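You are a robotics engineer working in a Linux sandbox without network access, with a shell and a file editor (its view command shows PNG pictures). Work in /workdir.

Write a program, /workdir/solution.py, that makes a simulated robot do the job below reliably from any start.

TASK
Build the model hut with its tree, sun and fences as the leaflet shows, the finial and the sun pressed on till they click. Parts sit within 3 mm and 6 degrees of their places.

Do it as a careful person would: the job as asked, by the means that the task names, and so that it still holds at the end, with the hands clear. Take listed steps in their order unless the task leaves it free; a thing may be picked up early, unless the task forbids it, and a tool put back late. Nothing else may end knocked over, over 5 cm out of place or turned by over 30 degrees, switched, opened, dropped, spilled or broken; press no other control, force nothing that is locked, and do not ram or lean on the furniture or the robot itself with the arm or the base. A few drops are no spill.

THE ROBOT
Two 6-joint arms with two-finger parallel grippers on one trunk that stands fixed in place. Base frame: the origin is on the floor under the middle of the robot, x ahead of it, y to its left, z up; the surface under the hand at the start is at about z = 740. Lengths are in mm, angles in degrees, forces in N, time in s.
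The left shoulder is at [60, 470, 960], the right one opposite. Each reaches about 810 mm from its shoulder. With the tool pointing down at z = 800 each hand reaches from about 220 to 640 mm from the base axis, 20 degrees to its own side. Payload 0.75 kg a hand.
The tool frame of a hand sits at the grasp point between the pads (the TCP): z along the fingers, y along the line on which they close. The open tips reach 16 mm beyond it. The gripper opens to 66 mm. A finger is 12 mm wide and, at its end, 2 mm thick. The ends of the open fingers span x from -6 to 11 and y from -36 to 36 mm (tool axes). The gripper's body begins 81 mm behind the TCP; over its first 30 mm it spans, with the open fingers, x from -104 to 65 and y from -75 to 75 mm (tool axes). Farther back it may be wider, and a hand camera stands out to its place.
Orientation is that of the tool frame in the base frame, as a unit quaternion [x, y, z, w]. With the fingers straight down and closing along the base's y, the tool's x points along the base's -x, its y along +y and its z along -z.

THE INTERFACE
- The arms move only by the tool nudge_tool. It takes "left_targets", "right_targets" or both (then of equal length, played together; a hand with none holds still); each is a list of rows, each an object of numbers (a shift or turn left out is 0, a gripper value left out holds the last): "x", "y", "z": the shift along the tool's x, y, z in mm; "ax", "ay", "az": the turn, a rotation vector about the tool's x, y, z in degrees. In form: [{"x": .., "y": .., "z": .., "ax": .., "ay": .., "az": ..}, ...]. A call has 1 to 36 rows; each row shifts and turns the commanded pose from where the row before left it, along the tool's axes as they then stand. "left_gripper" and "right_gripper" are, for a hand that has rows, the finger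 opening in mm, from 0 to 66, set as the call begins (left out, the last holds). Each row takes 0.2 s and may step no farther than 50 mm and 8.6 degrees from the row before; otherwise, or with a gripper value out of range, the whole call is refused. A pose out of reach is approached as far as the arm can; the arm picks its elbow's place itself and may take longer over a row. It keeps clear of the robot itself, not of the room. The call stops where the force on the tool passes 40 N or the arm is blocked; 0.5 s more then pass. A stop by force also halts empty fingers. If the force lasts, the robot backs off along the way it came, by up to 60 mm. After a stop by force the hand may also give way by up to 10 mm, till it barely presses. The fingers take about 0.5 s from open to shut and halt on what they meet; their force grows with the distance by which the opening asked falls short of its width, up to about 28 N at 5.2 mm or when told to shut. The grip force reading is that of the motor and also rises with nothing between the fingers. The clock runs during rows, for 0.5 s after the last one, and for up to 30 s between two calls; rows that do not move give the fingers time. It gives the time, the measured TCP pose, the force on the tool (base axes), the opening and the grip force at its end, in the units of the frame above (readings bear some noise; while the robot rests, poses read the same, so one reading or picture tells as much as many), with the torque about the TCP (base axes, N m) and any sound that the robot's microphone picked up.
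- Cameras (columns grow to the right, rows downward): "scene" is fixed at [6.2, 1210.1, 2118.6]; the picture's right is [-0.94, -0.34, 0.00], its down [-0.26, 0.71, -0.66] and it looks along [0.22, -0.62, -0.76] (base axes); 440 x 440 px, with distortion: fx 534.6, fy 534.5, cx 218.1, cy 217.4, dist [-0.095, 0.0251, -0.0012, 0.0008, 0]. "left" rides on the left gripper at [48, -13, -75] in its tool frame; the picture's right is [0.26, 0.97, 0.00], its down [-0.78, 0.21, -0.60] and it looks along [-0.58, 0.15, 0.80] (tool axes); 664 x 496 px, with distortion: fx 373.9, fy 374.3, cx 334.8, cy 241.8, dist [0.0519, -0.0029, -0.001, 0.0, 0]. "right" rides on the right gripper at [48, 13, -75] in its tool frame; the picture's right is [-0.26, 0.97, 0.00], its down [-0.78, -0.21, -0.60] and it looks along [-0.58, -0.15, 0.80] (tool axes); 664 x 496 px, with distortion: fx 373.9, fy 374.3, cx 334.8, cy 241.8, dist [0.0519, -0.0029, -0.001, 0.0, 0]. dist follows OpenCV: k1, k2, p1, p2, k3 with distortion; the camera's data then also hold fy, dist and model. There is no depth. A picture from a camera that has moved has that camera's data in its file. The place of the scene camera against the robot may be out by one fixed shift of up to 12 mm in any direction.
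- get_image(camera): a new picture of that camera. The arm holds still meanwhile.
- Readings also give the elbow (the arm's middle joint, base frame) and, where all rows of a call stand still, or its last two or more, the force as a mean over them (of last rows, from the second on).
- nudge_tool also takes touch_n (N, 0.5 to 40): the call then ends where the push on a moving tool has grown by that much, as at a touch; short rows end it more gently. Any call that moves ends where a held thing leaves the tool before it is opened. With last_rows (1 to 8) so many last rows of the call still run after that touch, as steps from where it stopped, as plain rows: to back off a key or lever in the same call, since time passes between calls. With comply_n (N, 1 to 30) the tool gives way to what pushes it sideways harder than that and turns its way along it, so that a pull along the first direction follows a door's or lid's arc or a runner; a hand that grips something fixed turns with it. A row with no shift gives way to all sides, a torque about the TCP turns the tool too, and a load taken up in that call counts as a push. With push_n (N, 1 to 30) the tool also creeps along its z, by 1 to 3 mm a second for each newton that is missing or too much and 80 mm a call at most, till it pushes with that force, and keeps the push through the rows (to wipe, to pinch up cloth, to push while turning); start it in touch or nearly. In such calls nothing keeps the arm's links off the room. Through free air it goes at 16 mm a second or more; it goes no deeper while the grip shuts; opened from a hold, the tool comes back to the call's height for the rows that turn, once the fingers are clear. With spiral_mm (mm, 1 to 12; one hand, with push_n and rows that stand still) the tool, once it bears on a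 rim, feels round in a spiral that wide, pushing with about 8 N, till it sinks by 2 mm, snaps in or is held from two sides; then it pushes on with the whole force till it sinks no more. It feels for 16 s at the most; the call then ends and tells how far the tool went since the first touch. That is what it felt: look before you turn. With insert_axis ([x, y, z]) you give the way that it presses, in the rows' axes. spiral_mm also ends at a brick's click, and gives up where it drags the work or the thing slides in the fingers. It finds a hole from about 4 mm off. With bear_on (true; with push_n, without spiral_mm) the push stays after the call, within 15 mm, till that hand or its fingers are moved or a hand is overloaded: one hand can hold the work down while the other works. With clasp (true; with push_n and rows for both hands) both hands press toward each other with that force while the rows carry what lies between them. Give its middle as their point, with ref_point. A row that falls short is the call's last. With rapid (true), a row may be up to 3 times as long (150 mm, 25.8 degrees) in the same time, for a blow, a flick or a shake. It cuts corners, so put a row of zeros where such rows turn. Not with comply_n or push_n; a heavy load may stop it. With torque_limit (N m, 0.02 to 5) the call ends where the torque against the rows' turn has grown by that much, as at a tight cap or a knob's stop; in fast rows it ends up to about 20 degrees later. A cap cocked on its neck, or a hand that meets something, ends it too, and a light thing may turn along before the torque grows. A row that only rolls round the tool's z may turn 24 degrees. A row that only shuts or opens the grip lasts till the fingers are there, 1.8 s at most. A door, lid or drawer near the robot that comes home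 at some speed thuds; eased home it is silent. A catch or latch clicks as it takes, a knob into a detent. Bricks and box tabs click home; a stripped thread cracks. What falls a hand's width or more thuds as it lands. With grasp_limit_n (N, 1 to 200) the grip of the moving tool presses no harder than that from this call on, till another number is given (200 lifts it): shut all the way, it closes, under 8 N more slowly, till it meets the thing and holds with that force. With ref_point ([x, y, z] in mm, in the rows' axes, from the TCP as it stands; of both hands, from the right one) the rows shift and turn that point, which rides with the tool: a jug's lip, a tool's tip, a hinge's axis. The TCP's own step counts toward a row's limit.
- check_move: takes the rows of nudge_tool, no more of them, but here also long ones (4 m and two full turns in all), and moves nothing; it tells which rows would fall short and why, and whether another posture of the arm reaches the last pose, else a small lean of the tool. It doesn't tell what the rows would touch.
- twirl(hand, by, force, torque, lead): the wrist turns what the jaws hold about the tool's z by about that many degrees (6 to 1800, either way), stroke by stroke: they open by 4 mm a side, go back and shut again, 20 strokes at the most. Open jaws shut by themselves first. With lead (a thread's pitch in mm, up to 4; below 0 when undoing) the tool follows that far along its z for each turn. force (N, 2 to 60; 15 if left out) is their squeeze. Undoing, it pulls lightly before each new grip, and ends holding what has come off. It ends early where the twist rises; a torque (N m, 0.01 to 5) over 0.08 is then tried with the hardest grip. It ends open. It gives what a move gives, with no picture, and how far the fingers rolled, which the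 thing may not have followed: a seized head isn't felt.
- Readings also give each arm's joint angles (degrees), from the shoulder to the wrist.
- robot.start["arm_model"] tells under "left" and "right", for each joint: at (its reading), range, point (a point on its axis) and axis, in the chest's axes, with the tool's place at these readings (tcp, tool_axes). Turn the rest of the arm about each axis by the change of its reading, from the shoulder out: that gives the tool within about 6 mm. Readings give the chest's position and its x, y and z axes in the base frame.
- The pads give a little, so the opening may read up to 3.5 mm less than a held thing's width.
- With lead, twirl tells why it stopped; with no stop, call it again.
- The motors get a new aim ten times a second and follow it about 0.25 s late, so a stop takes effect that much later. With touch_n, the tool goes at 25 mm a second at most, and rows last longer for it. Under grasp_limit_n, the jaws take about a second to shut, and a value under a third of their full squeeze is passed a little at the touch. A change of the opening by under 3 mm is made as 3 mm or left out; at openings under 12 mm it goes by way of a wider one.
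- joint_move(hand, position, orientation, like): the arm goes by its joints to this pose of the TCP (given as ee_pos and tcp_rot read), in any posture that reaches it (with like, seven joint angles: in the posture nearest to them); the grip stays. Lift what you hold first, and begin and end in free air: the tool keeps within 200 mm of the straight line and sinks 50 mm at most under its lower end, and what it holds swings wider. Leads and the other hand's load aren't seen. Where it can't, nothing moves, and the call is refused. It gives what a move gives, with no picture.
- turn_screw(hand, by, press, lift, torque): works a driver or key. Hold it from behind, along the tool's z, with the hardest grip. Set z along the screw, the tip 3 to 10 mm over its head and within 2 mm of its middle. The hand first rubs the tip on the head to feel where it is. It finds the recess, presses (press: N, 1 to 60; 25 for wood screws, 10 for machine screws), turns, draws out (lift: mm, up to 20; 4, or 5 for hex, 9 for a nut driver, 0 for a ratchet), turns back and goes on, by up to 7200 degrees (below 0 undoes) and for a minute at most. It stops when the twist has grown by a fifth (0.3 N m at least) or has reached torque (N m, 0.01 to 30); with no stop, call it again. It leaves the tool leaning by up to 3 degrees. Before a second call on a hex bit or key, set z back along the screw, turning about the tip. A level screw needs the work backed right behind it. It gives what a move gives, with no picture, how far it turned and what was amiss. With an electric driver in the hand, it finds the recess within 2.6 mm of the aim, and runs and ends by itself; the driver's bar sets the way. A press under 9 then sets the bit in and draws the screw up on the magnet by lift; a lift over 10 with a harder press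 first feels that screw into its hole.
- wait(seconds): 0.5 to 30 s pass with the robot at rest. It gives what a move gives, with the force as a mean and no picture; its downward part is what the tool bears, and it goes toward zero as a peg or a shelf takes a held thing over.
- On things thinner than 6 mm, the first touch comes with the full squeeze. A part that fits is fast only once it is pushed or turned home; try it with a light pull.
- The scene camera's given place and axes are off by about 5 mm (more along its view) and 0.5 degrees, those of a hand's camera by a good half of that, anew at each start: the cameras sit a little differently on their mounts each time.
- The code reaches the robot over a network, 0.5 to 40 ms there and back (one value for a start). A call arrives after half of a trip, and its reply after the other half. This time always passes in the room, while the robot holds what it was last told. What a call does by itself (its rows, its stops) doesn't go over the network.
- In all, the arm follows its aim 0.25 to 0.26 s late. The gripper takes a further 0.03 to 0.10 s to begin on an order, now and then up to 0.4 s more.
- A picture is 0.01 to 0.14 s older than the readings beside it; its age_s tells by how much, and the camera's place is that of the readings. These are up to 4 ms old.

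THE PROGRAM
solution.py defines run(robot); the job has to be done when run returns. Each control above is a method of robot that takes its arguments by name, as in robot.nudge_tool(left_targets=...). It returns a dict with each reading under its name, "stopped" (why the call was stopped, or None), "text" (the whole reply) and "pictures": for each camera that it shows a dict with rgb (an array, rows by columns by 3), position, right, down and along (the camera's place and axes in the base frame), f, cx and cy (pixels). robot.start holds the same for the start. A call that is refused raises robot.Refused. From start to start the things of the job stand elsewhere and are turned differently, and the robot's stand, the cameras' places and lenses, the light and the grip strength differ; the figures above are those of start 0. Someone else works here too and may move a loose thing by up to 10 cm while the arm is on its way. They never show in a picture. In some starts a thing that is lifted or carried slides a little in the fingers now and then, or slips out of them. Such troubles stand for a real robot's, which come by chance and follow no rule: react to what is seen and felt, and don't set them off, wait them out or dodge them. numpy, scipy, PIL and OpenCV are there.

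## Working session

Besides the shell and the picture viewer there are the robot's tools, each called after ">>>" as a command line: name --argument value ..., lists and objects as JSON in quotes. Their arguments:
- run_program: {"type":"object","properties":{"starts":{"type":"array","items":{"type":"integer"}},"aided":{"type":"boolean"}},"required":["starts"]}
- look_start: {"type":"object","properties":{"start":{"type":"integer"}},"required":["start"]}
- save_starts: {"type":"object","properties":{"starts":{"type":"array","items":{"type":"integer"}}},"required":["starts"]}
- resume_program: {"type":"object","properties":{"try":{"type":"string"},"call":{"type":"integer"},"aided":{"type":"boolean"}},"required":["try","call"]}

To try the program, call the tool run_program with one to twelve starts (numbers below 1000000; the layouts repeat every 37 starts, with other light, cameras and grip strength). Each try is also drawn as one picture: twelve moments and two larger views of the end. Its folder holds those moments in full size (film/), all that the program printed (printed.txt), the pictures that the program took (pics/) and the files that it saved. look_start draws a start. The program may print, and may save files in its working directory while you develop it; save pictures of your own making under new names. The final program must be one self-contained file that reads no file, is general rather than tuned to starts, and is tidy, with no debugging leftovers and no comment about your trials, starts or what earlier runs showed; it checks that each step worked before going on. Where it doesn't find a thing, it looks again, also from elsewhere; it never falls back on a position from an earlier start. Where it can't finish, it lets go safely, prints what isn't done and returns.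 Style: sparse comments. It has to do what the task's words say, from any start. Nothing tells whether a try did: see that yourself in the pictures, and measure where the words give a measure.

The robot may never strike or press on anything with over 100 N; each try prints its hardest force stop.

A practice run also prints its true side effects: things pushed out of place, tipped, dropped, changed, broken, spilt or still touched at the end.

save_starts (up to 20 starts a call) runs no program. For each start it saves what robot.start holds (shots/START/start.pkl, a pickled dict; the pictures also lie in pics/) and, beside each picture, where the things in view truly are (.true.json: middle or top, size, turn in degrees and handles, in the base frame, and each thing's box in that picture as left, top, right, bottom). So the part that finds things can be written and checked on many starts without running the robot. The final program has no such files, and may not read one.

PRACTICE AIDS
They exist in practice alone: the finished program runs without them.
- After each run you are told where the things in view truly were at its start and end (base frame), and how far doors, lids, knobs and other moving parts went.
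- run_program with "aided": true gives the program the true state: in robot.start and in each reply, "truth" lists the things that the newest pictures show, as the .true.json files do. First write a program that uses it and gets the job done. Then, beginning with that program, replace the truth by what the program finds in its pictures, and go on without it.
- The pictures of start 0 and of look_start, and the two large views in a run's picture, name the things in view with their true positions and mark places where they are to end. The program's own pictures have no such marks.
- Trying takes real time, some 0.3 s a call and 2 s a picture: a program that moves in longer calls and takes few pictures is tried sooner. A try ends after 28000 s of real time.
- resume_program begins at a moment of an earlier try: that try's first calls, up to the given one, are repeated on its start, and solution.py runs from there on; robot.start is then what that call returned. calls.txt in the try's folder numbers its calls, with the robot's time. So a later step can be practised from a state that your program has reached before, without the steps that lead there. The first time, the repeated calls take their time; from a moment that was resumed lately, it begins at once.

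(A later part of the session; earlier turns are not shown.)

```bash
cd /workdir; cat src/g_hand.py
```

```text
# ---------------------------------------------------------------- handling

IN_HAND = np.array([1.2, 0.5, 1.2, 1.2, 3.0, 1.2])
SLIDE = np.array([0.5, 0.1, 0.5, 0.3, 1.2, 0.3])
DRAG_LEAD = np.array([5, 3, 4, 4, 7, 22])


class Handler(Surveyor):
    """Takes parts and sets them down."""

    def settle(self, arm, T, within=0.6, tries=3):
        for _ in range(tries):
            self.checked(arm, arm.line(T, rest=1))
            if norm((arm.pose()[:3, 3] - T[:3, 3]) * (1, 1, 0.5)) < within:
                break

    def lower(self, arm, T, slack):
        """Goes to T in touch, and on down while the tool stays more than slack above it; tells whether it got there."""
        for extra in (0, 2.5, 5, 7.5):
            self.checked(arm, arm.line(raised(T, -extra), step=1.8, rest=1, lead=0))
            if arm.pose()[2, 3] < T[2, 3] + slack:
                return True
            if arm.reply[arm.side + '_force'][2] > 12:
                break
        arm.ease(0)
        return False

    def see_held(self, arm, pictures=(), seat=None):
        return self.refit([*pictures, self.picture(arm)], arm.held, SLIDE, arm.pose() @ frame(PAD), seat)

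    def close_on(self, part, grasp, below=()):
        arm, world = grasp.arm, self.world
        self.park(arm.other)
        world.respin(part, grasp.start)
        T = part.pose() @ grasp.tool
        rise = clear_height(part.shape, part.pose(), T)
        self.travel(arm, arm.joints(frame(backwards(T) * rise) @ T), grasp.open_start)
        picture = self.picture(arm)
        if all(self.refit([picture], body, 0.3 * SETTLED) < body.kind.seen for body in (part, *below)):
            part.sure = False
            raise Trouble('the %s is not where it was' % part.kind.name)
        T = part.pose() @ grasp.tool
        self.settle(arm, frame(backwards(T) * (rise - 8)) @ T, min(1.5, (grasp.open_start - grasp.width) / 7))
        self.checked(arm, arm.line(frame(backwards(T) * 3) @ T, step=7))
        self.settle(arm, T, 1.0, 2)
        hold = inv(arm.pose()) @ part.pose()
        arm.grip(0, 5)
        if not -4 < arm.gap - grasp.width < 2.5:
            part.sure = False
            self.let_go(arm, grasp.open_start, rise)
            raise Trouble('the grip missed the %s' % part.kind.name)
        site = carry(grasp.tool, PAD)
        if part.kind.turns:
            hold = hold @ frame(site) @ turn(swing(hold[1, :3], grasp.tool[:3, 1]).T) @ frame(-site)
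        hold[1, 3] -= carry(hold, site)[1]
        return hold

    def take(self, part, grasp):
        arm, hold = grasp.arm, self.close_on(part, grasp)
        arm.taken_from, T = part.pose(), arm.pose()
        self.world.put(part, T @ hold, IN_HAND, arm, T @ frame(PAD))
        arm.held, arm.held_width = part, arm.gap
        self.checked(arm, arm.trace([raised(T, h) for h in (2, 5, 9, 13, 19, 27, 35, 42)], rest=1))
        self.see_held(arm)

    def let_go(self, arm, opening, rise):
        arm.grip(opening, 4)
        arm.held, T = None, arm.pose()
        way = [frame(backwards(T) * h) @ T for h in np.r_[1, 3, np.linspace(7, rise, int(rise / 7))]]
        arm.trace([P for P in way if arm.joints(P) is not None] or [T], rest=1)

    def set_down(self, arm, goal, opening):
        """Leaves the held part on a level place or in a cradle."""
        part, world = arm.held, self.world
        self.travel(arm, arm.joints(raised(goal, 25) @ inv(part.T)))
        self.see_held(arm)
        self.settle(arm, raised(goal, 4) @ inv(part.T))
        self.lower(arm, raised(goal, -1.5) @ inv(part.T), 3)
        rise = clear_height(part.shape, goal, arm.pose())
        place = frame(np.r_[part.pose()[:2, 3], goal[2, 3]], goal[:3, :3])
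        world.put(part, place, (1, 1, 0.4, 0.3, 0.3, 2) if goal[2, 2] > 0.99 else (1, 1, 1, 6, 6, 0))
        self.let_go(arm, opening, rise)
        part.sure = self.refit([self.picture(arm)], part, 0.3 * SETTLED) >= part.kind.seen

    def withdraw(self, arm):
        """Goes straight up till the hand and its load are in free air."""
        obstacles = Obstacles(self.world, arm, [arm.held], alone=True)
        for _ in range(7):
            T = frame(20 * (UP if arm.held else backwards(arm.pose()))) @ arm.pose()
            if obstacles.gap(arm.laden_balls()) > 12 or arm.joints(T) is None:
                break
            arm.line(T, step=6, rest=1)
            self.checked(arm, True)

    def put_away(self, arm):
        """Leaves the held part on a free spot, or else where it came from."""
        part, world = arm.held, self.world
        self.see_held(arm)
        obstacles, options = Obstacles(world, arm, [part], alone=True), [(50, arm.taken_from, min(66, arm.held_width + 8))]
        for rest, spin in itertools.product(resting_poses(world, part, [arm]), part.kind.spins):
            T = rest @ spin @ inv(part.T)
            cost = max(strain(arm, T), strain(arm, raised(T, 30)))
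            if cost < min(option[0] for option in options) and T[2, 2] < -0.3:
                tight, opening = hand_room(obstacles, arm, T, arm.held_width, 40)
                options.append((cost + tight, rest @ spin, opening))
        for _, goal, opening in sorted(options, key=lambda o: o[0])[:8]:
            if self.reaches(arm, arm.joints(raised(goal, 25) @ inv(part.T))):
                return self.set_down(arm, goal, opening)
        raise Trouble('no place to leave the %s' % part.kind.name)

    def uncover(self, part):
        """Sets aside the topmost of the loose parts that lie over a part; tells whether there was one."""
        offsets = {p: p.middle() - part.middle() for p in self.world.loose() if p.sure}
        above = [p for p, offset in offsets.items() if offset[2] > 8 and norm(offset[:2]) < p.shape.points[:, 0].max()]
        top = max(above, key=lambda p: offsets[p][2], default=None)
        grasp = top and plan_move(self.world, top, top.pose(), top.pose())
        if grasp:
            self.take(top, grasp)
            self.put_away(grasp.arm)
        return bool(grasp)

    def slide_lawn(self, goal):
        """Pinches the lawn between two sockets and slides it toward the goal."""
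        world, lawn = self.world, self.lawn
        grip = lawn_grip(world, goal)
        if grip is None:
            return
        arm, tool, goal = grip
        self.park(arm.other)
        self.travel(arm, arm.joints(raised(lawn.pose(), 35) @ tool), 66)
        if self.refit([self.picture(arm)], lawn, NUDGED) < LAWN.seen:
            raise Trouble('the lawn is not where it was')

        first = np.sign((arm.shoulder - arm.pose()[:3, 3]) @ arm.pose()[:3, 1])
        tip = frame((2.7, 33 * first, FINGER_TIP))

        def tipped(tilt, aside, height):
            return raised(lawn.pose(), height) @ tool @ tip @ frame((0, first * aside, 0), rx(first * tilt)) @ inv(tip)

        # One finger goes in first and is drawn against its socket's wall, which brings the other over its own.
        for _ in range(3):
            self.settle(arm, tipped(8, 5, 15), 1.5)
            world.update(self.picture(arm), world.boards)
            self.lower(arm, tipped(8, 5, 1), 1.5)
            self.lower(arm, tipped(8, -3.5, 1), 2.5)
            if self.lower(arm, tipped(0, -3.5, -3), 5.5):
                break
            arm.line(raised(arm.pose(), 15), step=4)
        else:
            raise Trouble('the fingers missed the sockets')
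        arm.grip(0, 3)
        lead = np.zeros(6)

        def dragged():
            T = arm.pose() @ inv(tool)
            return frame((*T[:2, 3], goal[2, 3]), rz(heading(T[:3, 0])))

        for _ in range(8 + len(slide_poses(lawn.pose(), goal))):
            poses = slide_poses(dragged(), goal)[1:4]
            if slide_length(dragged(), goal) < 6 or not arm.trace([P @ tool for P in poses], lead=lead):
                break
            lead = np.clip(lead + 0.6 * (arm.joints(poses[-1] @ tool) - arm.q), -DRAG_LEAD, DRAG_LEAD)
        arm.ease(lead)
        world.put(lawn, dragged(), FLAT * 3)
        self.let_go(arm, 66, 45)
        if world.update(self.picture(arm), world.boards).get(lawn, 0) < LAWN.seen:
            raise Trouble('the lawn did not follow the hand')
        self.views(arm, lawn.pose()[:3, 3], 330, 2)
```

```bash
cd /workdir; cat src/e_plan.py
```

```text
# ---------------------------------------------------------------- planning

PAD = np.array([2.5, 0, 7.0])
LIFT = np.array([0, -1, 0, 0, 1.0, 0])
LIFTS = [(0, 0), (0, 6), (6, 0), (6, 6), (0, 13), (13, 0), (13, 13), (22, 22), (32, 32)]
WAYS_OUT = [UP] + [rz(bearing) @ ry(-steep)[:, 0] for steep in (50, 10) for bearing in range(0, 360, 45)]
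ROBOT_STAND = Shape('black').block(np.vstack([level(rect(500, 1400, -50), z) for z in (0, 840)]))


def apart(balls, others):
    return (norm(balls[:, None, :3] - others[:, :3]) - balls[:, 3:] - others[:, 3]).min(initial=np.inf)


class Obstacles:
    """All that one arm has to keep clear of."""

    def __init__(self, world, arm, ignore=(), moved_to=None, floor=TABLE, alone=False):
        self.floor = floor
        things = [(b.shape, (moved_to or {}).get(b, b.pose())) for b in world.known() if b not in ignore]
        things.append((ROBOT_STAND, EYE))
        if world.leaflet:
            things.append(world.leaflet)
        self.things = [(shape, inv(T)) for shape, T in things]
        self.spheres = np.array([(*carry(T, shape.middle), shape.radius) for shape, T in things])
        self.other = np.zeros((0, 4)) if alone else arm.other.balls()[::3] + (0, 0, 0, 25)

    def gaps(self, balls, within=25):
        """The gap between the balls and each thing, the other hand and the floor."""
        low, high = (balls[:, :3] - balls[:, 3:]).min(0), (balls[:, :3] + balls[:, 3:]).max(0)

        def near(spheres):
            return norm(spheres[:, :3] - np.clip(spheres[:, :3], low, high)) - spheres[:, 3] < within

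        gaps = [shape.distance(moved(back, balls), within) if close else within
                for (shape, back), close in zip(self.things, near(self.spheres))]
        return np.minimum(within, gaps + [apart(balls, self.other[near(self.other)]), low[2] - self.floor])

    def gap(self, balls, within=25):
        return self.gaps(balls, within).min()


def strain(arm, T):
    """How awkward a tool pose is for the arm; infinite where it is out of reach."""
    q = arm.joints(T, exact=False)
    if q is None:
        return np.inf
    room = np.minimum(q - JOINT_LOW, JOINT_HIGH - q)
    return (np.square(np.maximum(0, 1 - room / (20, 15, 30, 40, 22, 25))) @ (3, 3, 3, 2, 3, 3)
            + (q[3] / 120) ** 2 + (q[5] / 300) ** 2)


def route(world, arm, goal, gap):
    """Joint stations that take the arm and its load to the goal, higher and higher until the way is free; None if it never is."""
    obstacles, rng = Obstacles(world, arm, [arm.held], floor=TABLE + 45), np.random.default_rng(0)

    def balls(q):
        return arm.laden_balls(q, gap)

    def room(q):
        return obstacles.gaps(balls(q), 50)[:-1].min()

    def way_out(q, wanted):
        path = [q]
        while len(path) < 12 and room(path[-1]) < wanted:
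            steps = [(arm.joints(frame(10 * way) @ arm.pose(path[-1])), way[2]) for way in WAYS_OUT]
            q = max(((room(q) + 2 * rise, q) for q, rise in steps if q is not None), key=lambda s: s[0], default=(0, None))[1]
            if q is None or room(q) < room(path[-1]) - 0.3:
                break
            path.append(q)
        return path

    def link(start, end, clearance, detours):
        ends = [(balls(q)[:, :3], obstacles.gaps(balls(q), max(8, room(q)))) for q in (start, end)]

        def free(q):
            B = balls(q)
            need = np.min([least - 1.5 + 0.2 * norm(B[:, :3] - P).min() for P, least in ends], 0)
            return (obstacles.gaps(B) >= np.minimum(clearance, need)).all()

        for k, (first, last) in enumerate(LIFTS + list(rng.choice((0, 4, 8, 14), (detours, 2)))):
            detour = [(start + end) / 2 + 16 * LIFT + rng.normal(0, (12, 10, 20, 25, 15, 25))] * (k >= len(LIFTS))
            stations = [start + first * LIFT] * bool(first) + detour + [end + last * LIFT] * bool(last)
            stations = [np.clip(q, JOINT_LOW, JOINT_HIGH) for q in stations] + [end]
            if all(free(q) for a, b in itertools.pairwise([start] + stations)
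                   for q in np.linspace(a, b, int(norm(balls(a) - balls(b)).max() / 14) + 3)[1:]):
                return stations
        return None

    if apart(balls(goal), obstacles.other) < 0:
        return None
    for clearance, wanted, detours in ((22, 24, 0), (22, 40, 40), (14, 14, 0), (14, 30, 40), (14, -50, 0), (9, 20, 20)):
        out, back = way_out(arm.q, wanted), way_out(goal, wanted)[::-1]
        between = link(out[-1], back[0], clearance, detours)
        if between:
            return out[1:] + between + back[1:]
    return None


def viewpoint(world, arm, target, distance, wish, ignore=(), reserved=()):
    """Joints that aim the camera at a point; wish gives the cost of each direction to look from."""
    gaze = unit(np.array([-0.52, 0.14 * arm.sign, 0.84]))
    shapes = [(b.shape, b.pose()) for b in world.known() if b not in ignore and b is not arm.held] + arm.other.shapes()
    shapes = [(shape, inv(T)) for shape, T in shapes if norm(carry(T, shape.middle) - target) < shape.radius + distance]
    around = target + 10 * np.array([(0, 0, 0), (1, 0, 0), (-1, 0, 0), (0, 1, 0), (0, -1, 0)])
    options = []
    for steep, count in ((90, 1), (72, 6), (55, 12), (40, 12), (25, 18), (12, 18)):
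        for bearing in np.arange(count) * 360 / count:
            way = rz(bearing) @ ry(-steep)[:, 0]
            cost, eye = wish(way), target + distance * way
            if cost > 20:
                continue
            cost += 4 * np.any([shape.hides(carry(back, eye), carry(back, around)) for shape, back in shapes] or [[0]], 0).mean()
            for roll in range(0, 360, 30):
                R = rot(way * roll) @ swing(gaze, -way)
                if R[2, 2] < -0.15:
                    T = frame(eye - R @ arm.mount[:3, 3], R)
                    options.append((cost + 0.5 * strain(arm, T) + norm(rotvec(arm.reading[:3, :3].T @ R)) / 300, T))
    obstacles = Obstacles(world, arm, [arm.held])
    obstacles.other = np.vstack([obstacles.other, *reserved])
    for cost, T in sorted(options, key=lambda o: o[0])[:200]:
        q = arm.joints(T) if cost < 50 else None
        if q is not None and obstacles.gap(arm.balls(q, 66)) > 22 and T[2, 3] > TABLE + 85:
            return q
    return None


def backwards(T):
    """The way up that keeps the open fingers beside what lies between them."""
    return unit(UP - T[2, 1] * T[:3, 1])


class Grasp:
    """A tool pose in a part's frame, with the spins of the part that suit taking and placing it."""

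    def __init__(self, tool, width, cost):
        self.tool, self.width, self.cost = tool, width, cost
        self.arm = self.goal = self.start = self.end = self.open_start = self.open_end = None


def grasps(kind, lying=False):
    """A part that lies flat leaves room for the fingertips alone."""
    for height, direction, width, *aside in kind.holds:
        for lean, short in itertools.product(range(-170, 181, 10), (0, 5, 9) if lying else (0,)):
            tool = frame((sum(aside), 0, height), rz(direction) @ ry(-lean) @ DOWN) @ frame(-PAD - (0, 0, short))
            yield Grasp(tool, width, (height - kind.holds[0][0]) / 30 + ((lean - 5) / (35 if lean > 0 else 22)) ** 2 * (abs(lean) < 70)
                        + 6 * (abs(lean) >= 70) + short / 2)


def clear_height(shape, pose, T):
    """How far the tool at T must go back to have its tips above the shape."""
    return max(15, carry(pose, shape.points)[:, 2].max() - carry(T, (2.5, 0, FINGER_TIP))[2] + 14)


def hand_room(obstacles, arm, T, width, rise):
    """The best opening at T and on the way up from it, and what its lack of room costs."""
    ways = [arm.joints(frame(backwards(T) * h) @ T) for h in (0, 0.3 * rise, 0.65 * rise, rise)]
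    best = (np.inf, None)
    if all(q is not None for q in ways):
        for spare in (16, 10, 6):
            opening, room = min(66, width + spare), 7
            for q in ways:
                room = obstacles.gap(arm.balls(q, opening) - (0, 0, -1.5, 0), room)
                if room < 1.2:
                    break
            else:
                best = min(best, (3 / room + 3 / spare, opening))
                if room > 3:
                    break
    return best


def plan_move(world, part, start, goal, depth=0):
    """The grasp that best takes a part from one pose to another, or None."""
    kind, options = part.kind, []
    for arm in world.arms:
        for grasp in grasps(kind, abs(start[2, 2]) < 0.6):
            ends = []
            for pose, rise in ((start, 45), (goal, depth + 20)):
                tools = [(pose @ spin @ grasp.tool, spin) for spin in kind.spins]
                costs = [(max(strain(arm, T), strain(arm, raised(T, rise))) + 6 * T[2, 1] ** 2, spin)
                         for T, spin in tools if T[2, 2] < -0.42 and abs(T[2, 1]) < 0.75]
                ends.append(sorted((c for c in costs if c[0] < np.inf), key=lambda c: c[0]))
                if not ends[-1]:
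                    break
            else:
                options.append((grasp.cost + ends[0][0][0] + ends[1][0][0], arm, grasp, ends))
    rooms = {arm: [Obstacles(world, arm, moved_to={part: T}, alone=True) for T in (start, goal)] for arm in world.arms}
    best = None
    for bound, arm, grasp, ends in sorted(options, key=lambda o: o[0]):
        if best and bound + 1.4 > best.cost:
            break
        chosen = []
        for obstacles, pose, spins in zip(rooms[arm], (start, goal), ends):
            choice = (np.inf,)
            for cost, spin in spins:
                if cost + 0.7 < choice[0]:
                    T = pose @ spin @ grasp.tool
                    tight, opening = hand_room(obstacles, arm, T, grasp.width, clear_height(part.shape, pose, T))
                    choice = min(choice, (cost + tight, spin, opening), key=lambda c: c[0])
            if choice[0] == np.inf:
                break
            chosen.append(choice)
        else:
            grasp.cost += chosen[0][0] + chosen[1][0]
            grasp.goal = goal
            grasp.arm, (_, grasp.start, grasp.open_start), (_, grasp.end, grasp.open_end) = arm, *chosen
            if best is None or grasp.cost < best.cost:
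                best = grasp
    return best
```

```bash
cd /workdir; cat src/e_site.py; cat src/h_mate.py
```

```text
# ---------------------------------------------------------------- where to build

def wrist_places(k):
    """Where the wrist can be, in the lawn's frame, while a part goes into seat k, and what each of these grasps costs."""
    seat, rows = SEATS[k], []
    built = [(s.kind.shape, inv(s.T)) for s in SEATS[:k + 1]]
    for grasp in grasps(seat.kind):
        hand = hand_balls(min(66, grasp.width + 8))
        for spin in seat.kind.spins if grasp.cost < 3 else ():
            T = seat.T @ spin @ grasp.tool
            balls = moved(T, hand)
            if balls[:, 2].min() > 3 and all(shape.distance(moved(back, balls), 2) > 1.2 for shape, back in built):
                rows.append((*carry(raised(T, seat.depth + 20), (0, 0, -HAND_LENGTH)), grasp.cost))
    return np.array(rows)


def site_costs(world, sites):
    """How awkward the building is with the lawn at each x, y and yaw."""
    total = np.zeros(len(sites))
    c, s = np.cos(sites[:, 2:] * DEG), np.sin(sites[:, 2:] * DEG)
    for k, seat in enumerate(SEATS):
        x, y, z, grasp_cost = wrist_places(k).T
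        tray = next(entry[1] for entry in PACKING if entry[0] is seat.kind)
        passing = {POST: 4, FENCE: 2.5, TRUNK: 2.5, POLE: 5}.get(seat.kind, 12 if seat.kind.turns else 1.2)
        costs = []
        for arm in world.arms:
            reach = np.sqrt((sites[:, :1] + c * x - s * y - arm.shoulder[0]) ** 2
                            + (sites[:, 1:2] + s * x + c * y - arm.shoulder[1]) ** 2
                            + (world.lawn.T[2, 3] + z - arm.shoulder[2]) ** 2)
            cost = grasp_cost + np.square(np.maximum(0, reach - 540) / 35) + 15 * (reach > STRETCH - 6)
            costs.append(cost.min(1) + passing * (arm.side != tray))
        total += np.min(costs, 0)
    return total


def slide_poses(start, goal):
    way = untwist(inv(start) @ goal)
    n = int(max(norm(way[:3]) / 12, norm(way[3:]) / 4)) + 1
    return [blend(start, goal, k / n) for k in range(n + 1)]


def slide_length(start, goal):
    return norm(untwist(inv(start) @ goal) * (1, 1, 0, 0, 0, 2))


def choose_site(world):
    """The pose to slide the lawn to."""
    start = world.lawn.pose()
    shifts = np.mgrid[-200:21:10, -140:141:10, -45:46:7.5].reshape(3, -1).T
    sites = shifts + (*start[:2, 3], heading(start[:3, 0]))
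    front = min(carry(tray.pose(), tray.shape.points)[:, 0].min() for tray in world.trays.values())
    front = min(front - 40, carry(start, LAWN.shape.points)[:, 0].min() - 1)
    kept = sites[:, 0] - np.abs(150 * np.cos(sites[:, 2] * DEG)) - np.abs(100 * np.sin(sites[:, 2] * DEG)) > front
    shifts, sites = shifts[kept], sites[kept]
    costs = site_costs(world, sites) + norm(shifts[:, :2]) / 100 + np.abs(shifts[:, 2]) / 15 + shifts.any(1)
    corners = rect(300, 200)
    rim = np.vstack([np.linspace(a, b, 20) for a, b in zip(corners, np.roll(corners, 1, 0))])
    rim = level(np.vstack([level(rim, z) for z in (-20, -10, 0)]), 0)
    obstacles = Obstacles(world, world.arms[0], [world.lawn], floor=0, alone=True)
    need = min(14, obstacles.gap(moved(start, rim)) - 1)
    for k in np.argsort(costs):
        goal = frame((*sites[k, :2], start[2, 3]), rz(sites[k, 2]))
        if all(obstacles.gap(moved(T, rim)) > need for T in slide_poses(goal, start)):
            return goal
    return start


def lawn_grip(world, goal):
    """The arm, its pose in the lawn's frame with a finger in each of two sockets, and how far it can slide the lawn."""
    poses, options = slide_poses(world.lawn.pose(), goal), []
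    for arm in world.arms:
        obstacles = Obstacles(world, arm, [world.lawn], alone=True)
        for rib, spin, lean in itertools.product(range(0, 360, 90), (90, -90), range(-24, 25, 8)):
            tool = frame((*HUT, -3), rz(rib)) @ frame((0, 42, 0), rz(spin) @ ry(-lean) @ DOWN) @ frame((-2.7, 0, 4 - FINGER_TIP))
            strains = []
            for T in [raised(poses[0], 40)] + poses:
                strains.append(strain(arm, T @ tool))
                if strains[-1] > 4 or obstacles.gap(moved(T @ tool, hand_balls(66))) < 8:
                    strains.pop()
                    break
            if len(strains) > min(3, len(poses)):
                cost = max(strains) + (lean / 16) ** 2 + 10 * (len(poses) + 1 - len(strains)) / len(poses)
                options.append((cost, arm, tool, poses[len(strains) - 2]))
    return min(options, key=lambda o: o[0])[1:] if options else None


# ---------------------------------------------------------------- passing parts on

def resting_poses(world, part, arms):
    """Upright poses on level places with room for a part, within easy reach of these arms."""
    kind, cloud = part.kind, part.shape.cloud[:, :3]
    front = min(carry(tray.pose(), tray.shape.points)[:, 0].min() for tray in world.trays.values())
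    grid = np.mgrid[front + 10:600:10, -480:481:10].reshape(2, -1).T
    cost = np.max([np.abs(norm(grid - arm.shoulder[:2]) - 420) for arm in arms], 0)
    bottom = cloud[:, 2].min()
    foot = cloud[(cloud[:, 2] < bottom + 0.1) & (norm(cloud[:, :2]) < (40 if kind.turns else 28))]
    rims = LAWN.shape.edges[LAWN.shape.edges[:, 12] == RIM]
    narrow = kind.turns or norm(foot[:, :2]).max() < 15
    holes = [carry(world.lawn.pose(), np.vstack(np.linspace(rims[:, :3], rims[:, 3:6], 6)))] if narrow else []
    holes += [carry(world.trays[tray].pose() @ frame(at, rz(yaw)), other.shape.cloud[other.shape.cloud[:, 2] < 1, :3])
              for other, tray, at, yaw in PACKING if at[2] or other is LARGE_ROOF]
    holes = cKDTree(np.vstack(holes)[:, :2])
    foot, body = (np.vstack([P + step for step in level(circle(r, n=8), 0)])
                  for P, r in ((foot, 16 if kind is SUN else 7), (part.shape.points, 14)))
    obstacles = Obstacles(world, arms[0], [part, *world.boards], floor=0, alone=True)
    yaws = range(0, 180, 45) if kind.turns == 2 else (0, 45) if kind.turns else (0,)
    poses = []
    for place, yaw in itertools.product(grid[np.argsort(cost)], yaws):
        T = frame((*place, 0), rz(yaw))
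        if any(norm(untwist(inv(T) @ other) * (1, 1, 0, 0, 0, 1)) < 35 for other in poses):
            continue
        ground = ground_height(world, carry(T, foot)).min()
        T = raised(T, ground - bottom)
        if (ground_height(world, carry(T, body)).max() == ground and holes.query(carry(T, foot)[:, :2])[0].min() > 5
                and all(obstacles.gap(moved(raised(T, h), part.shape.cloud)) > 16 for h in (0, 40, 80))):
            poses.append(T)
            if len(poses) == 16 + 6 * len(yaws):
                break
    return poses


def cradle_poses(world, part):
    """Poses of a round part laid on its side in the mouth of an empty pocket."""
    height, _, width = part.kind.holds[0]
    others = Obstacles(world, world.arms[0], [part, *world.boards], floor=0, alone=True)
    poses = []
    for kind, tray, at, _ in PACKING:
        mouth = world.trays[tray].pose() @ frame((*at[:2], math.sqrt(width ** 2 / 4 - 100)))
        ball = np.array([[*mouth[:3, 3], width / 2]])
        if kind in (POST, TRUNK) and others.gap(ball) > 8 and norm(mouth[:3, 3] - part.middle()) > 30:
            step = 90 if kind is POST and part.kind is not SUN else 45
            poses += [mouth @ turn(rz(yaw) @ ry(92)) @ frame((0, 0, -height)) for yaw in range(0, 360, step)]
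    return poses


def plan_leg(world, part, goal, depth, rested=0):
    """The next move of a part: to the goal itself, or to a rest from which it gets there better."""
    start = part.pose()
    tilt = angle(start[:3, 2], UP)
    best = None if part.kind is SUN and tilt > 5 else plan_move(world, part, start, goal, depth)
    least = best.cost if best else np.inf
    detour = 2.5 + 3 * rested + 10 * (part.shape.colour == 'yellow')
    if least < detour + 3:
        return best
    ends = [plan_move(world, part, T, T, depth) for T in (goal, start)]
    if ends[0] is None:
        return None
    routes = [(rest, goal, depth) for rest in resting_poses(world, part, [end.arm for end in ends if end])]
    if tilt > 45 and part.kind in (SUN, SMALL_CROWN):
        cradles = [(rest, frame(rest[:3, 3]), 0) for rest in cradle_poses(world, part)]
        routes = cradles if tilt > 125 else routes + cradles
    for k, (rest, end, depth) in enumerate(routes):
        if k >= 3 and least < detour + 4 + k / 2:
            break
        first = plan_move(world, part, start, rest)
        second = first and first.cost + detour < least and plan_move(world, part, rest, end, depth)
        if second and max(first.cost, second.cost) + detour < least:
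            best, least = first, max(first.cost, second.cost) + detour
    return best


# ---------------------------------------------------------------- putting parts in

# The way in: share of the tilt, the leading corner's distance from the seat's wall, and its height over the mouth.
HOVER, READY = (1, 1.8, 22), (1, 1.8, 2)
ENTRY = np.array([READY, (1, 1.8, -4), (1, -1.8, -4.5), (1, -1.8, -5), (0, -1.3, -7)])
ENTRY_ROWS = (5, 5, 1, 9)


class Entry:
    """The poses of a part on its way into a seat, tipped so that one corner goes first and finds the seat's wall."""

    def __init__(self, seat, spin, bearing, scale=1.0, aside=(0, 0)):
        self.seat, self.spin, self.aside = seat, spin, np.r_[aside, 0]
        way = rz(bearing)[:2, 0]
        self.way = np.sign(way) if seat.kind.turns else way
        self.tilt = scale * seat.tilt

    def pose(self, goal, share, inward, height):
        corner = np.r_[self.way * self.seat.half, self.seat.kind.shape.points[:, 2].min()]
        shift = np.r_[self.way * (self.tilt > 0) * (inward if self.seat.over_peg else -inward), self.seat.depth + height]
        x, y = share * self.way * self.tilt
        return goal @ frame(corner + shift + self.aside, rot((-y, x, 0))) @ frame(-corner) @ self.spin


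def astride(part, R):
    """The tool pose that sets the two fingertips astride a part's top."""
    top = carry(part.pose(), (0, 0, part.shape.points[:, 2].max() - 1.8))
    return frame(top - R @ (3.5 - np.clip(16 * R[2, 0], -4.5, 4.5), 0, FINGER_TIP), R)


class Fitter(Handler):
    """Puts held parts into their seats."""

    def __init__(self, robot):
        super().__init__(robot)
        self.shoved = []

    def entries(self, arm, seat, spin):
        """The ways in that the hand has room for, the easiest first."""
        part, goal, options = arm.held, self.world.seat_pose(seat), []
        obstacles = Obstacles(self.world, arm, [part], alone=True)
        for scale in (1, 0.5, 0):
            for bearing in range(45, 405, 90 if seat.kind.turns else 45) if scale and seat.tilt.any() else (45,):
                entry = Entry(seat, spin, bearing, scale)
                tools = [entry.pose(goal, *stage) @ inv(part.T) for stage in (HOVER, ENTRY[3], (0, 0, 3 - seat.depth))]
                if all(arm.joints(T) is not None for T in tools):
                    room = min(obstacles.gap(moved(T, hand_balls(arm.gap, 1)), 8) for T in tools)
                    if room > 0.5:
                        options.append((min(30, max(strain(arm, T) for T in tools[:2])) + 3 / room + 4 * (1 - scale), entry))
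        if not options:
            raise Trouble('no room for the hand')
        options.sort(key=lambda o: o[0])
        return [entry for cost, entry in options if cost < options[0][0] + 1.8]

    def post_observer(self, arm, part, seat, tools):
        """Brings the other hand's camera to where it sees the part and its seat from the side."""
        goal = self.world.seat_pose(seat)
        target = carry(goal, (0, 0, seat.depth + 10))
        own = unit(carry(arm.pose(), arm.mount[:3, 3]) - target)
        facing = goal[:3, 1] * (part.kind.turns == 2)

        def wish(way):
            square = abs(way @ facing)
            return 3 * (way @ own) ** 2 + 4 * (way[2] - 0.45) ** 2 + 6 * max(0, square - 0.8, facing.any() * 0.4 - square)

        reserved = [arm.balls(arm.joints(T))[::3] + (0, 0, 0, 15) for T in tools if arm.joints(T) is not None]
        watched = [part, *self.world.carriers(seat)]
        for distance in (170, 220, 280):
            q = viewpoint(self.world, arm.other, target, distance + 0.4 * part.shape.radius, wish, watched, reserved)
            if self.reaches(arm.other, q):
                break

    def height(self, part, seat):
        return carry(inv(self.world.seat_pose(seat)), part.pose()[:3, 3])[2]

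    def enter(self, arm, seat, entry):
        """One try at the seat; tells whether the part went down."""
        part, goal = arm.held, self.world.seat_pose(seat)

        def tool(*stage):
            return entry.pose(goal, *stage) @ inv(part.T)

        self.settle(arm, tool(1, 1.8, 5), 0.6, 2)
        self.settle(arm, tool(*READY), 0.5 if entry.tilt.all() else 0.25, 5)
        stages = np.vstack([np.linspace(a, b, n + 1)[1:] for (a, b), n in zip(itertools.pairwise(ENTRY), ENTRY_ROWS)])
        stages = stages if entry.tilt.any() else stages[:ENTRY_ROWS[0]]
        self.checked(arm, arm.trace([tool(*stage) for stage in stages], lead=0, rest=1))
        self.sink(arm, seat, entry.spin)
        if part.kind is FENCE and self.height(part, seat) < 3:  # With one end on the rim it turns in the fingers unfelt.
            self.see_held(arm, [self.picture(arm.other)], seat)
        return self.height(part, seat) < (6 if seat.clicks else 3)

    def sink(self, arm, seat, spin):
        """Slides the held part down its seat; where it sticks, looks how it sits and wriggles it."""
        part, grooved, aim, force = arm.held, len(seat.on) == 2, np.inf, 0

        def tool(height):
            mouth = self.world.seat_pose(seat)
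            bottom = self.lawn.pose() @ seat.T if grooved else mouth
            return raised(blend(bottom, mouth, np.clip(height / seat.depth, 0, 1)), height) @ spin @ inv(part.T)

        for _ in range(18):
            height = self.height(part, seat)
            if height > max(1.2, aim + 3) or grooved and height > seat.depth - 12:
                self.see_held(arm, [self.picture(arm.other)], seat)
                height = self.height(part, seat)
            force = force + 5 if height > aim + 2.6 else 0
            if height < 1.2 or force > 10 or force and height > seat.depth - (6 if grooved else 1.5):
                break
            if force:
                aim, lead = height - 4, arm.lead_for(-force * UP)
                wriggle = [frame(step) @ tool(height - 1) for step in level(circle(1.5, n=6), 0)]
                self.checked(arm, arm.trace(wriggle, lead=lead, rest=1))
                arm.ease(lead)
            else:
                aim = max(height - (5 if height > seat.depth - 8 else 11), -1.5)
                self.checked(arm, arm.trace([tool(h) for h in np.linspace(height, aim, 6)[1:]], lead=0, rest=1))

    def mate(self, arm, seat, grasp):
        part, world = arm.held, self.world
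        for attempt in range(10):
            entries = self.entries(arm, seat, grasp.end)
            entry, goal = entries[attempt % len(entries)], world.seat_pose(seat)
            tools = [entry.pose(goal, *stage) @ inv(part.T) for stage in (HOVER, READY, (0, 0, -seat.depth))]
            if attempt:
                self.checked(arm, arm.line(raised(arm.pose(), seat.depth + 12 - self.height(part, seat)), step=6))
                arm.catch_up()
                self.settle(arm, tools[0], 2, 1)
            else:
                self.travel(arm, arm.joints(tools[0]))
                self.post_observer(arm, part, seat, tools + [other.pose(goal, *HOVER) @ inv(part.T) for other in entries[1:]])
            side_view = [self.picture(arm.other)]
            if self.see_held(arm, side_view, seat) < 0.4:
                raise Trouble('the %s does not sit in the fingers as it should' % part.kind.name)
            for carrier in world.carriers(seat) if attempt and seat.over_peg else ():
                if not self.confirm(carrier, side_view):
                    carrier.sure = False
                    raise Trouble('the %s is not where it was' % carrier.kind.name)
            entry.aside = np.r_[(attempt >= 2) * 0.35 * math.sqrt(attempt) * rz(137.5 * attempt + 175)[:2, 0], 0]
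            if self.enter(arm, seat, entry):
                break
        else:
            raise Trouble('the %s does not go in' % part.kind.name)
        place = world.seat_pose(seat) @ grasp.end
        world.put(part, raised(place, seat.clicks), SETTLED, self.lawn)
        self.let_go(arm, grasp.open_end, clear_height(part.shape, place, arm.pose()))
        support = self.gauge(arm, part, seat)
        part.sure = support >= part.kind.seen
        if not self.adopt(seat) or part.kind.turns and support < CLEARLY and not self.recheck(seat):
            raise Trouble('the %s does not sit right' % part.kind.name)

    def gauge(self, arm, part, seat):
        pictures = [self.picture(arm.other), self.picture(arm)]
        return self.refit(pictures, part, 0.5 * SETTLED + seat.clicks * np.array([0.6, 0.6, 1, 0, 0, 0]), None, seat)

    def adopt(self, seat):
        """Counts a seat as filled if a part is known to sit in it."""
        world = self.world
        for part in world.loose():
            wanted = part.kind is seat.kind and part.sure and seat not in world.filled
            if wanted and part.misfit(world.seat_pose(seat)) < 1 + seat.clicks:
                world.filled[seat] = part
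                if part.parent is not self.lawn:
                    world.put(part, part.pose(), SETTLED, self.lawn)
        return seat in world.filled

    def recheck(self, seat):
        """Finds the pose of a seated part afresh; tells whether the seat still counts as filled."""
        part = self.world.filled[seat]
        if self.examine(part, part.middle()):
            del self.world.filled[seat]
        part.sure = True
        return self.adopt(seat)

    def press_pose(self, part, opening):
        """The arm and the tool pose for pressing a part, as near to upright as may be."""
        options = []
        for arm in self.arms:
            obstacles = Obstacles(self.world, arm, [part], alone=True)
            for yaw, lean in itertools.product(range(-90, 91, 30), range(-60, 61, 5)):
                T = astride(part, rz(heading(part.middle() - arm.shoulder) + yaw) @ ry(lean) @ DOWN)
                cost = strain(arm, raised(T, 22)) + (lean / 12) ** 2 + abs(yaw) / 90
                if cost < np.inf and obstacles.gap(moved(raised(T, -5), hand_balls(opening))) > 2:
                    options.append((cost, arm, T))
        if not options:
            raise Trouble('no way to press the %s' % part.kind.name)
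        return min(options, key=lambda o: o[0])[1:]

    def press(self, arm, T, firmness):
        """Pushes straight down from T, harder and harder, and steers against any drift to the side."""
        self.settle(arm, raised(T, 7))
        self.checked(arm, arm.line(T, step=2, lead=0))
        sideways = np.zeros(3)
        for force in range(6, 70, 4):
            lead = arm.lead_for(sideways - force * UP)
            done = arm.trace([T] * 2, lead=lead, rest=2)
            miss = (T - arm.pose())[:3, 3]
            sideways += miss * (1, 1, 0)
            if not done or arm.reply[arm.side + '_force'][2] > firmness or norm(miss) > 8:
                break
        arm.follow([arm.q], lead=lead / 2)
        for _ in range(2):
            if arm.line(raised(T, 22), step=5, rest=1):
                break

    def lock(self, seat):
        """Presses a part till it is seen to have snapped down."""
        part = self.world.filled[seat]
        opening = 0.6 * part.kind.holds[0][2] - 8.5
        for firmness in (24, 28, 32):
            arm, T = self.press_pose(part, opening)
            self.travel(arm, arm.joints(raised(T, 22)), opening)
            self.post_observer(arm, part, seat, [T])
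            self.gauge(arm, part, seat)
            before = self.height(part, seat)
            self.press(arm, astride(part, T[:3, :3]), firmness)
            if self.gauge(arm, part, seat) < part.kind.seen:
                raise Trouble('the %s is gone from its seat' % part.kind.name)
            after = self.height(part, seat)
            if after < max(0.3, min(before - 0.6, 1)) or after < 1.6 and 0.8 < before - after < 1.6:
                return True
        return False

    def measure(self, seat):
        part = self.world.filled[seat]
        place = carry(self.lawn.pose(), seat.T[:3, 3] * (1, 1, 0.7) + 20 * UP)
        pictures = self.views(self.nearest_arm(place), place, 260, 2, [part, *self.world.neighbours(seat)])
        support = self.refit(pictures, part, 0.5 * SETTLED, None, seat) if pictures else 1
        doubtful = part.kind.turns and (support < CLEARLY or self.height(part, seat) > 1.5)
        if not (self.recheck(seat) if doubtful else support >= part.kind.seen):
            raise Trouble('the %s does not sit right' % part.kind.name)

    def shove(self, arm, T):
        """Brings the gripping tool to T against friction."""
        force = -1.5 * UP
        for _ in range(9):
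            lead = arm.lead_for(force)
            self.checked(arm, arm.line(T, step=1.5, lead=lead, rest=1))
            miss = (T - arm.pose())[:3, 3] * (1, 1, 0)
            if norm(miss) < 0.7:
                break
            force = force + 0.35 * min(norm(miss), 3) * unit(miss)
        arm.ease(lead)

    def lean(self, seat):
        """The turn about its foot that would stand the stack at a seat upright, or None if it is nearly so."""
        foot = self.lawn.pose() @ frame((*seat.T[:2, 3], -6))
        middles = carry(inv(foot), [self.world.filled[other].middle() for other in self.world.stack(seat)])
        mean = middles[:, 2] @ middles / middles[:, 2].sum()
        return foot @ turn(swing(mean, UP)) @ inv(foot) if norm(middles[:, :2]).max() > 1.7 and norm(mean[:2]) > 1.2 else None

    def straighten(self, seat):
        """Measures the stack at a seat; if it leans, grips its top and stands it upright."""
        world = self.world
        seats = world.stack(seat)
        *below, top = map(world.filled.get, seats)
        while True:
            self.measure(seats[-1])
            upright = self.lean(seat)
            grasp = self.shoved.count(top) < 4 and upright is not None and plan_move(world, top, top.pose(), top.pose())
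            if not grasp:
                return
            self.shoved.append(top)
            arm, hold = grasp.arm, self.close_on(top, grasp, below)
            self.shove(arm, upright @ top.pose() @ inv(hold))
            for part in (*below, top):
                world.put(part, upright @ part.pose(), 2 * SETTLED, self.lawn)
            self.let_go(arm, grasp.open_start, clear_height(top.shape, top.pose(), arm.pose()))
```

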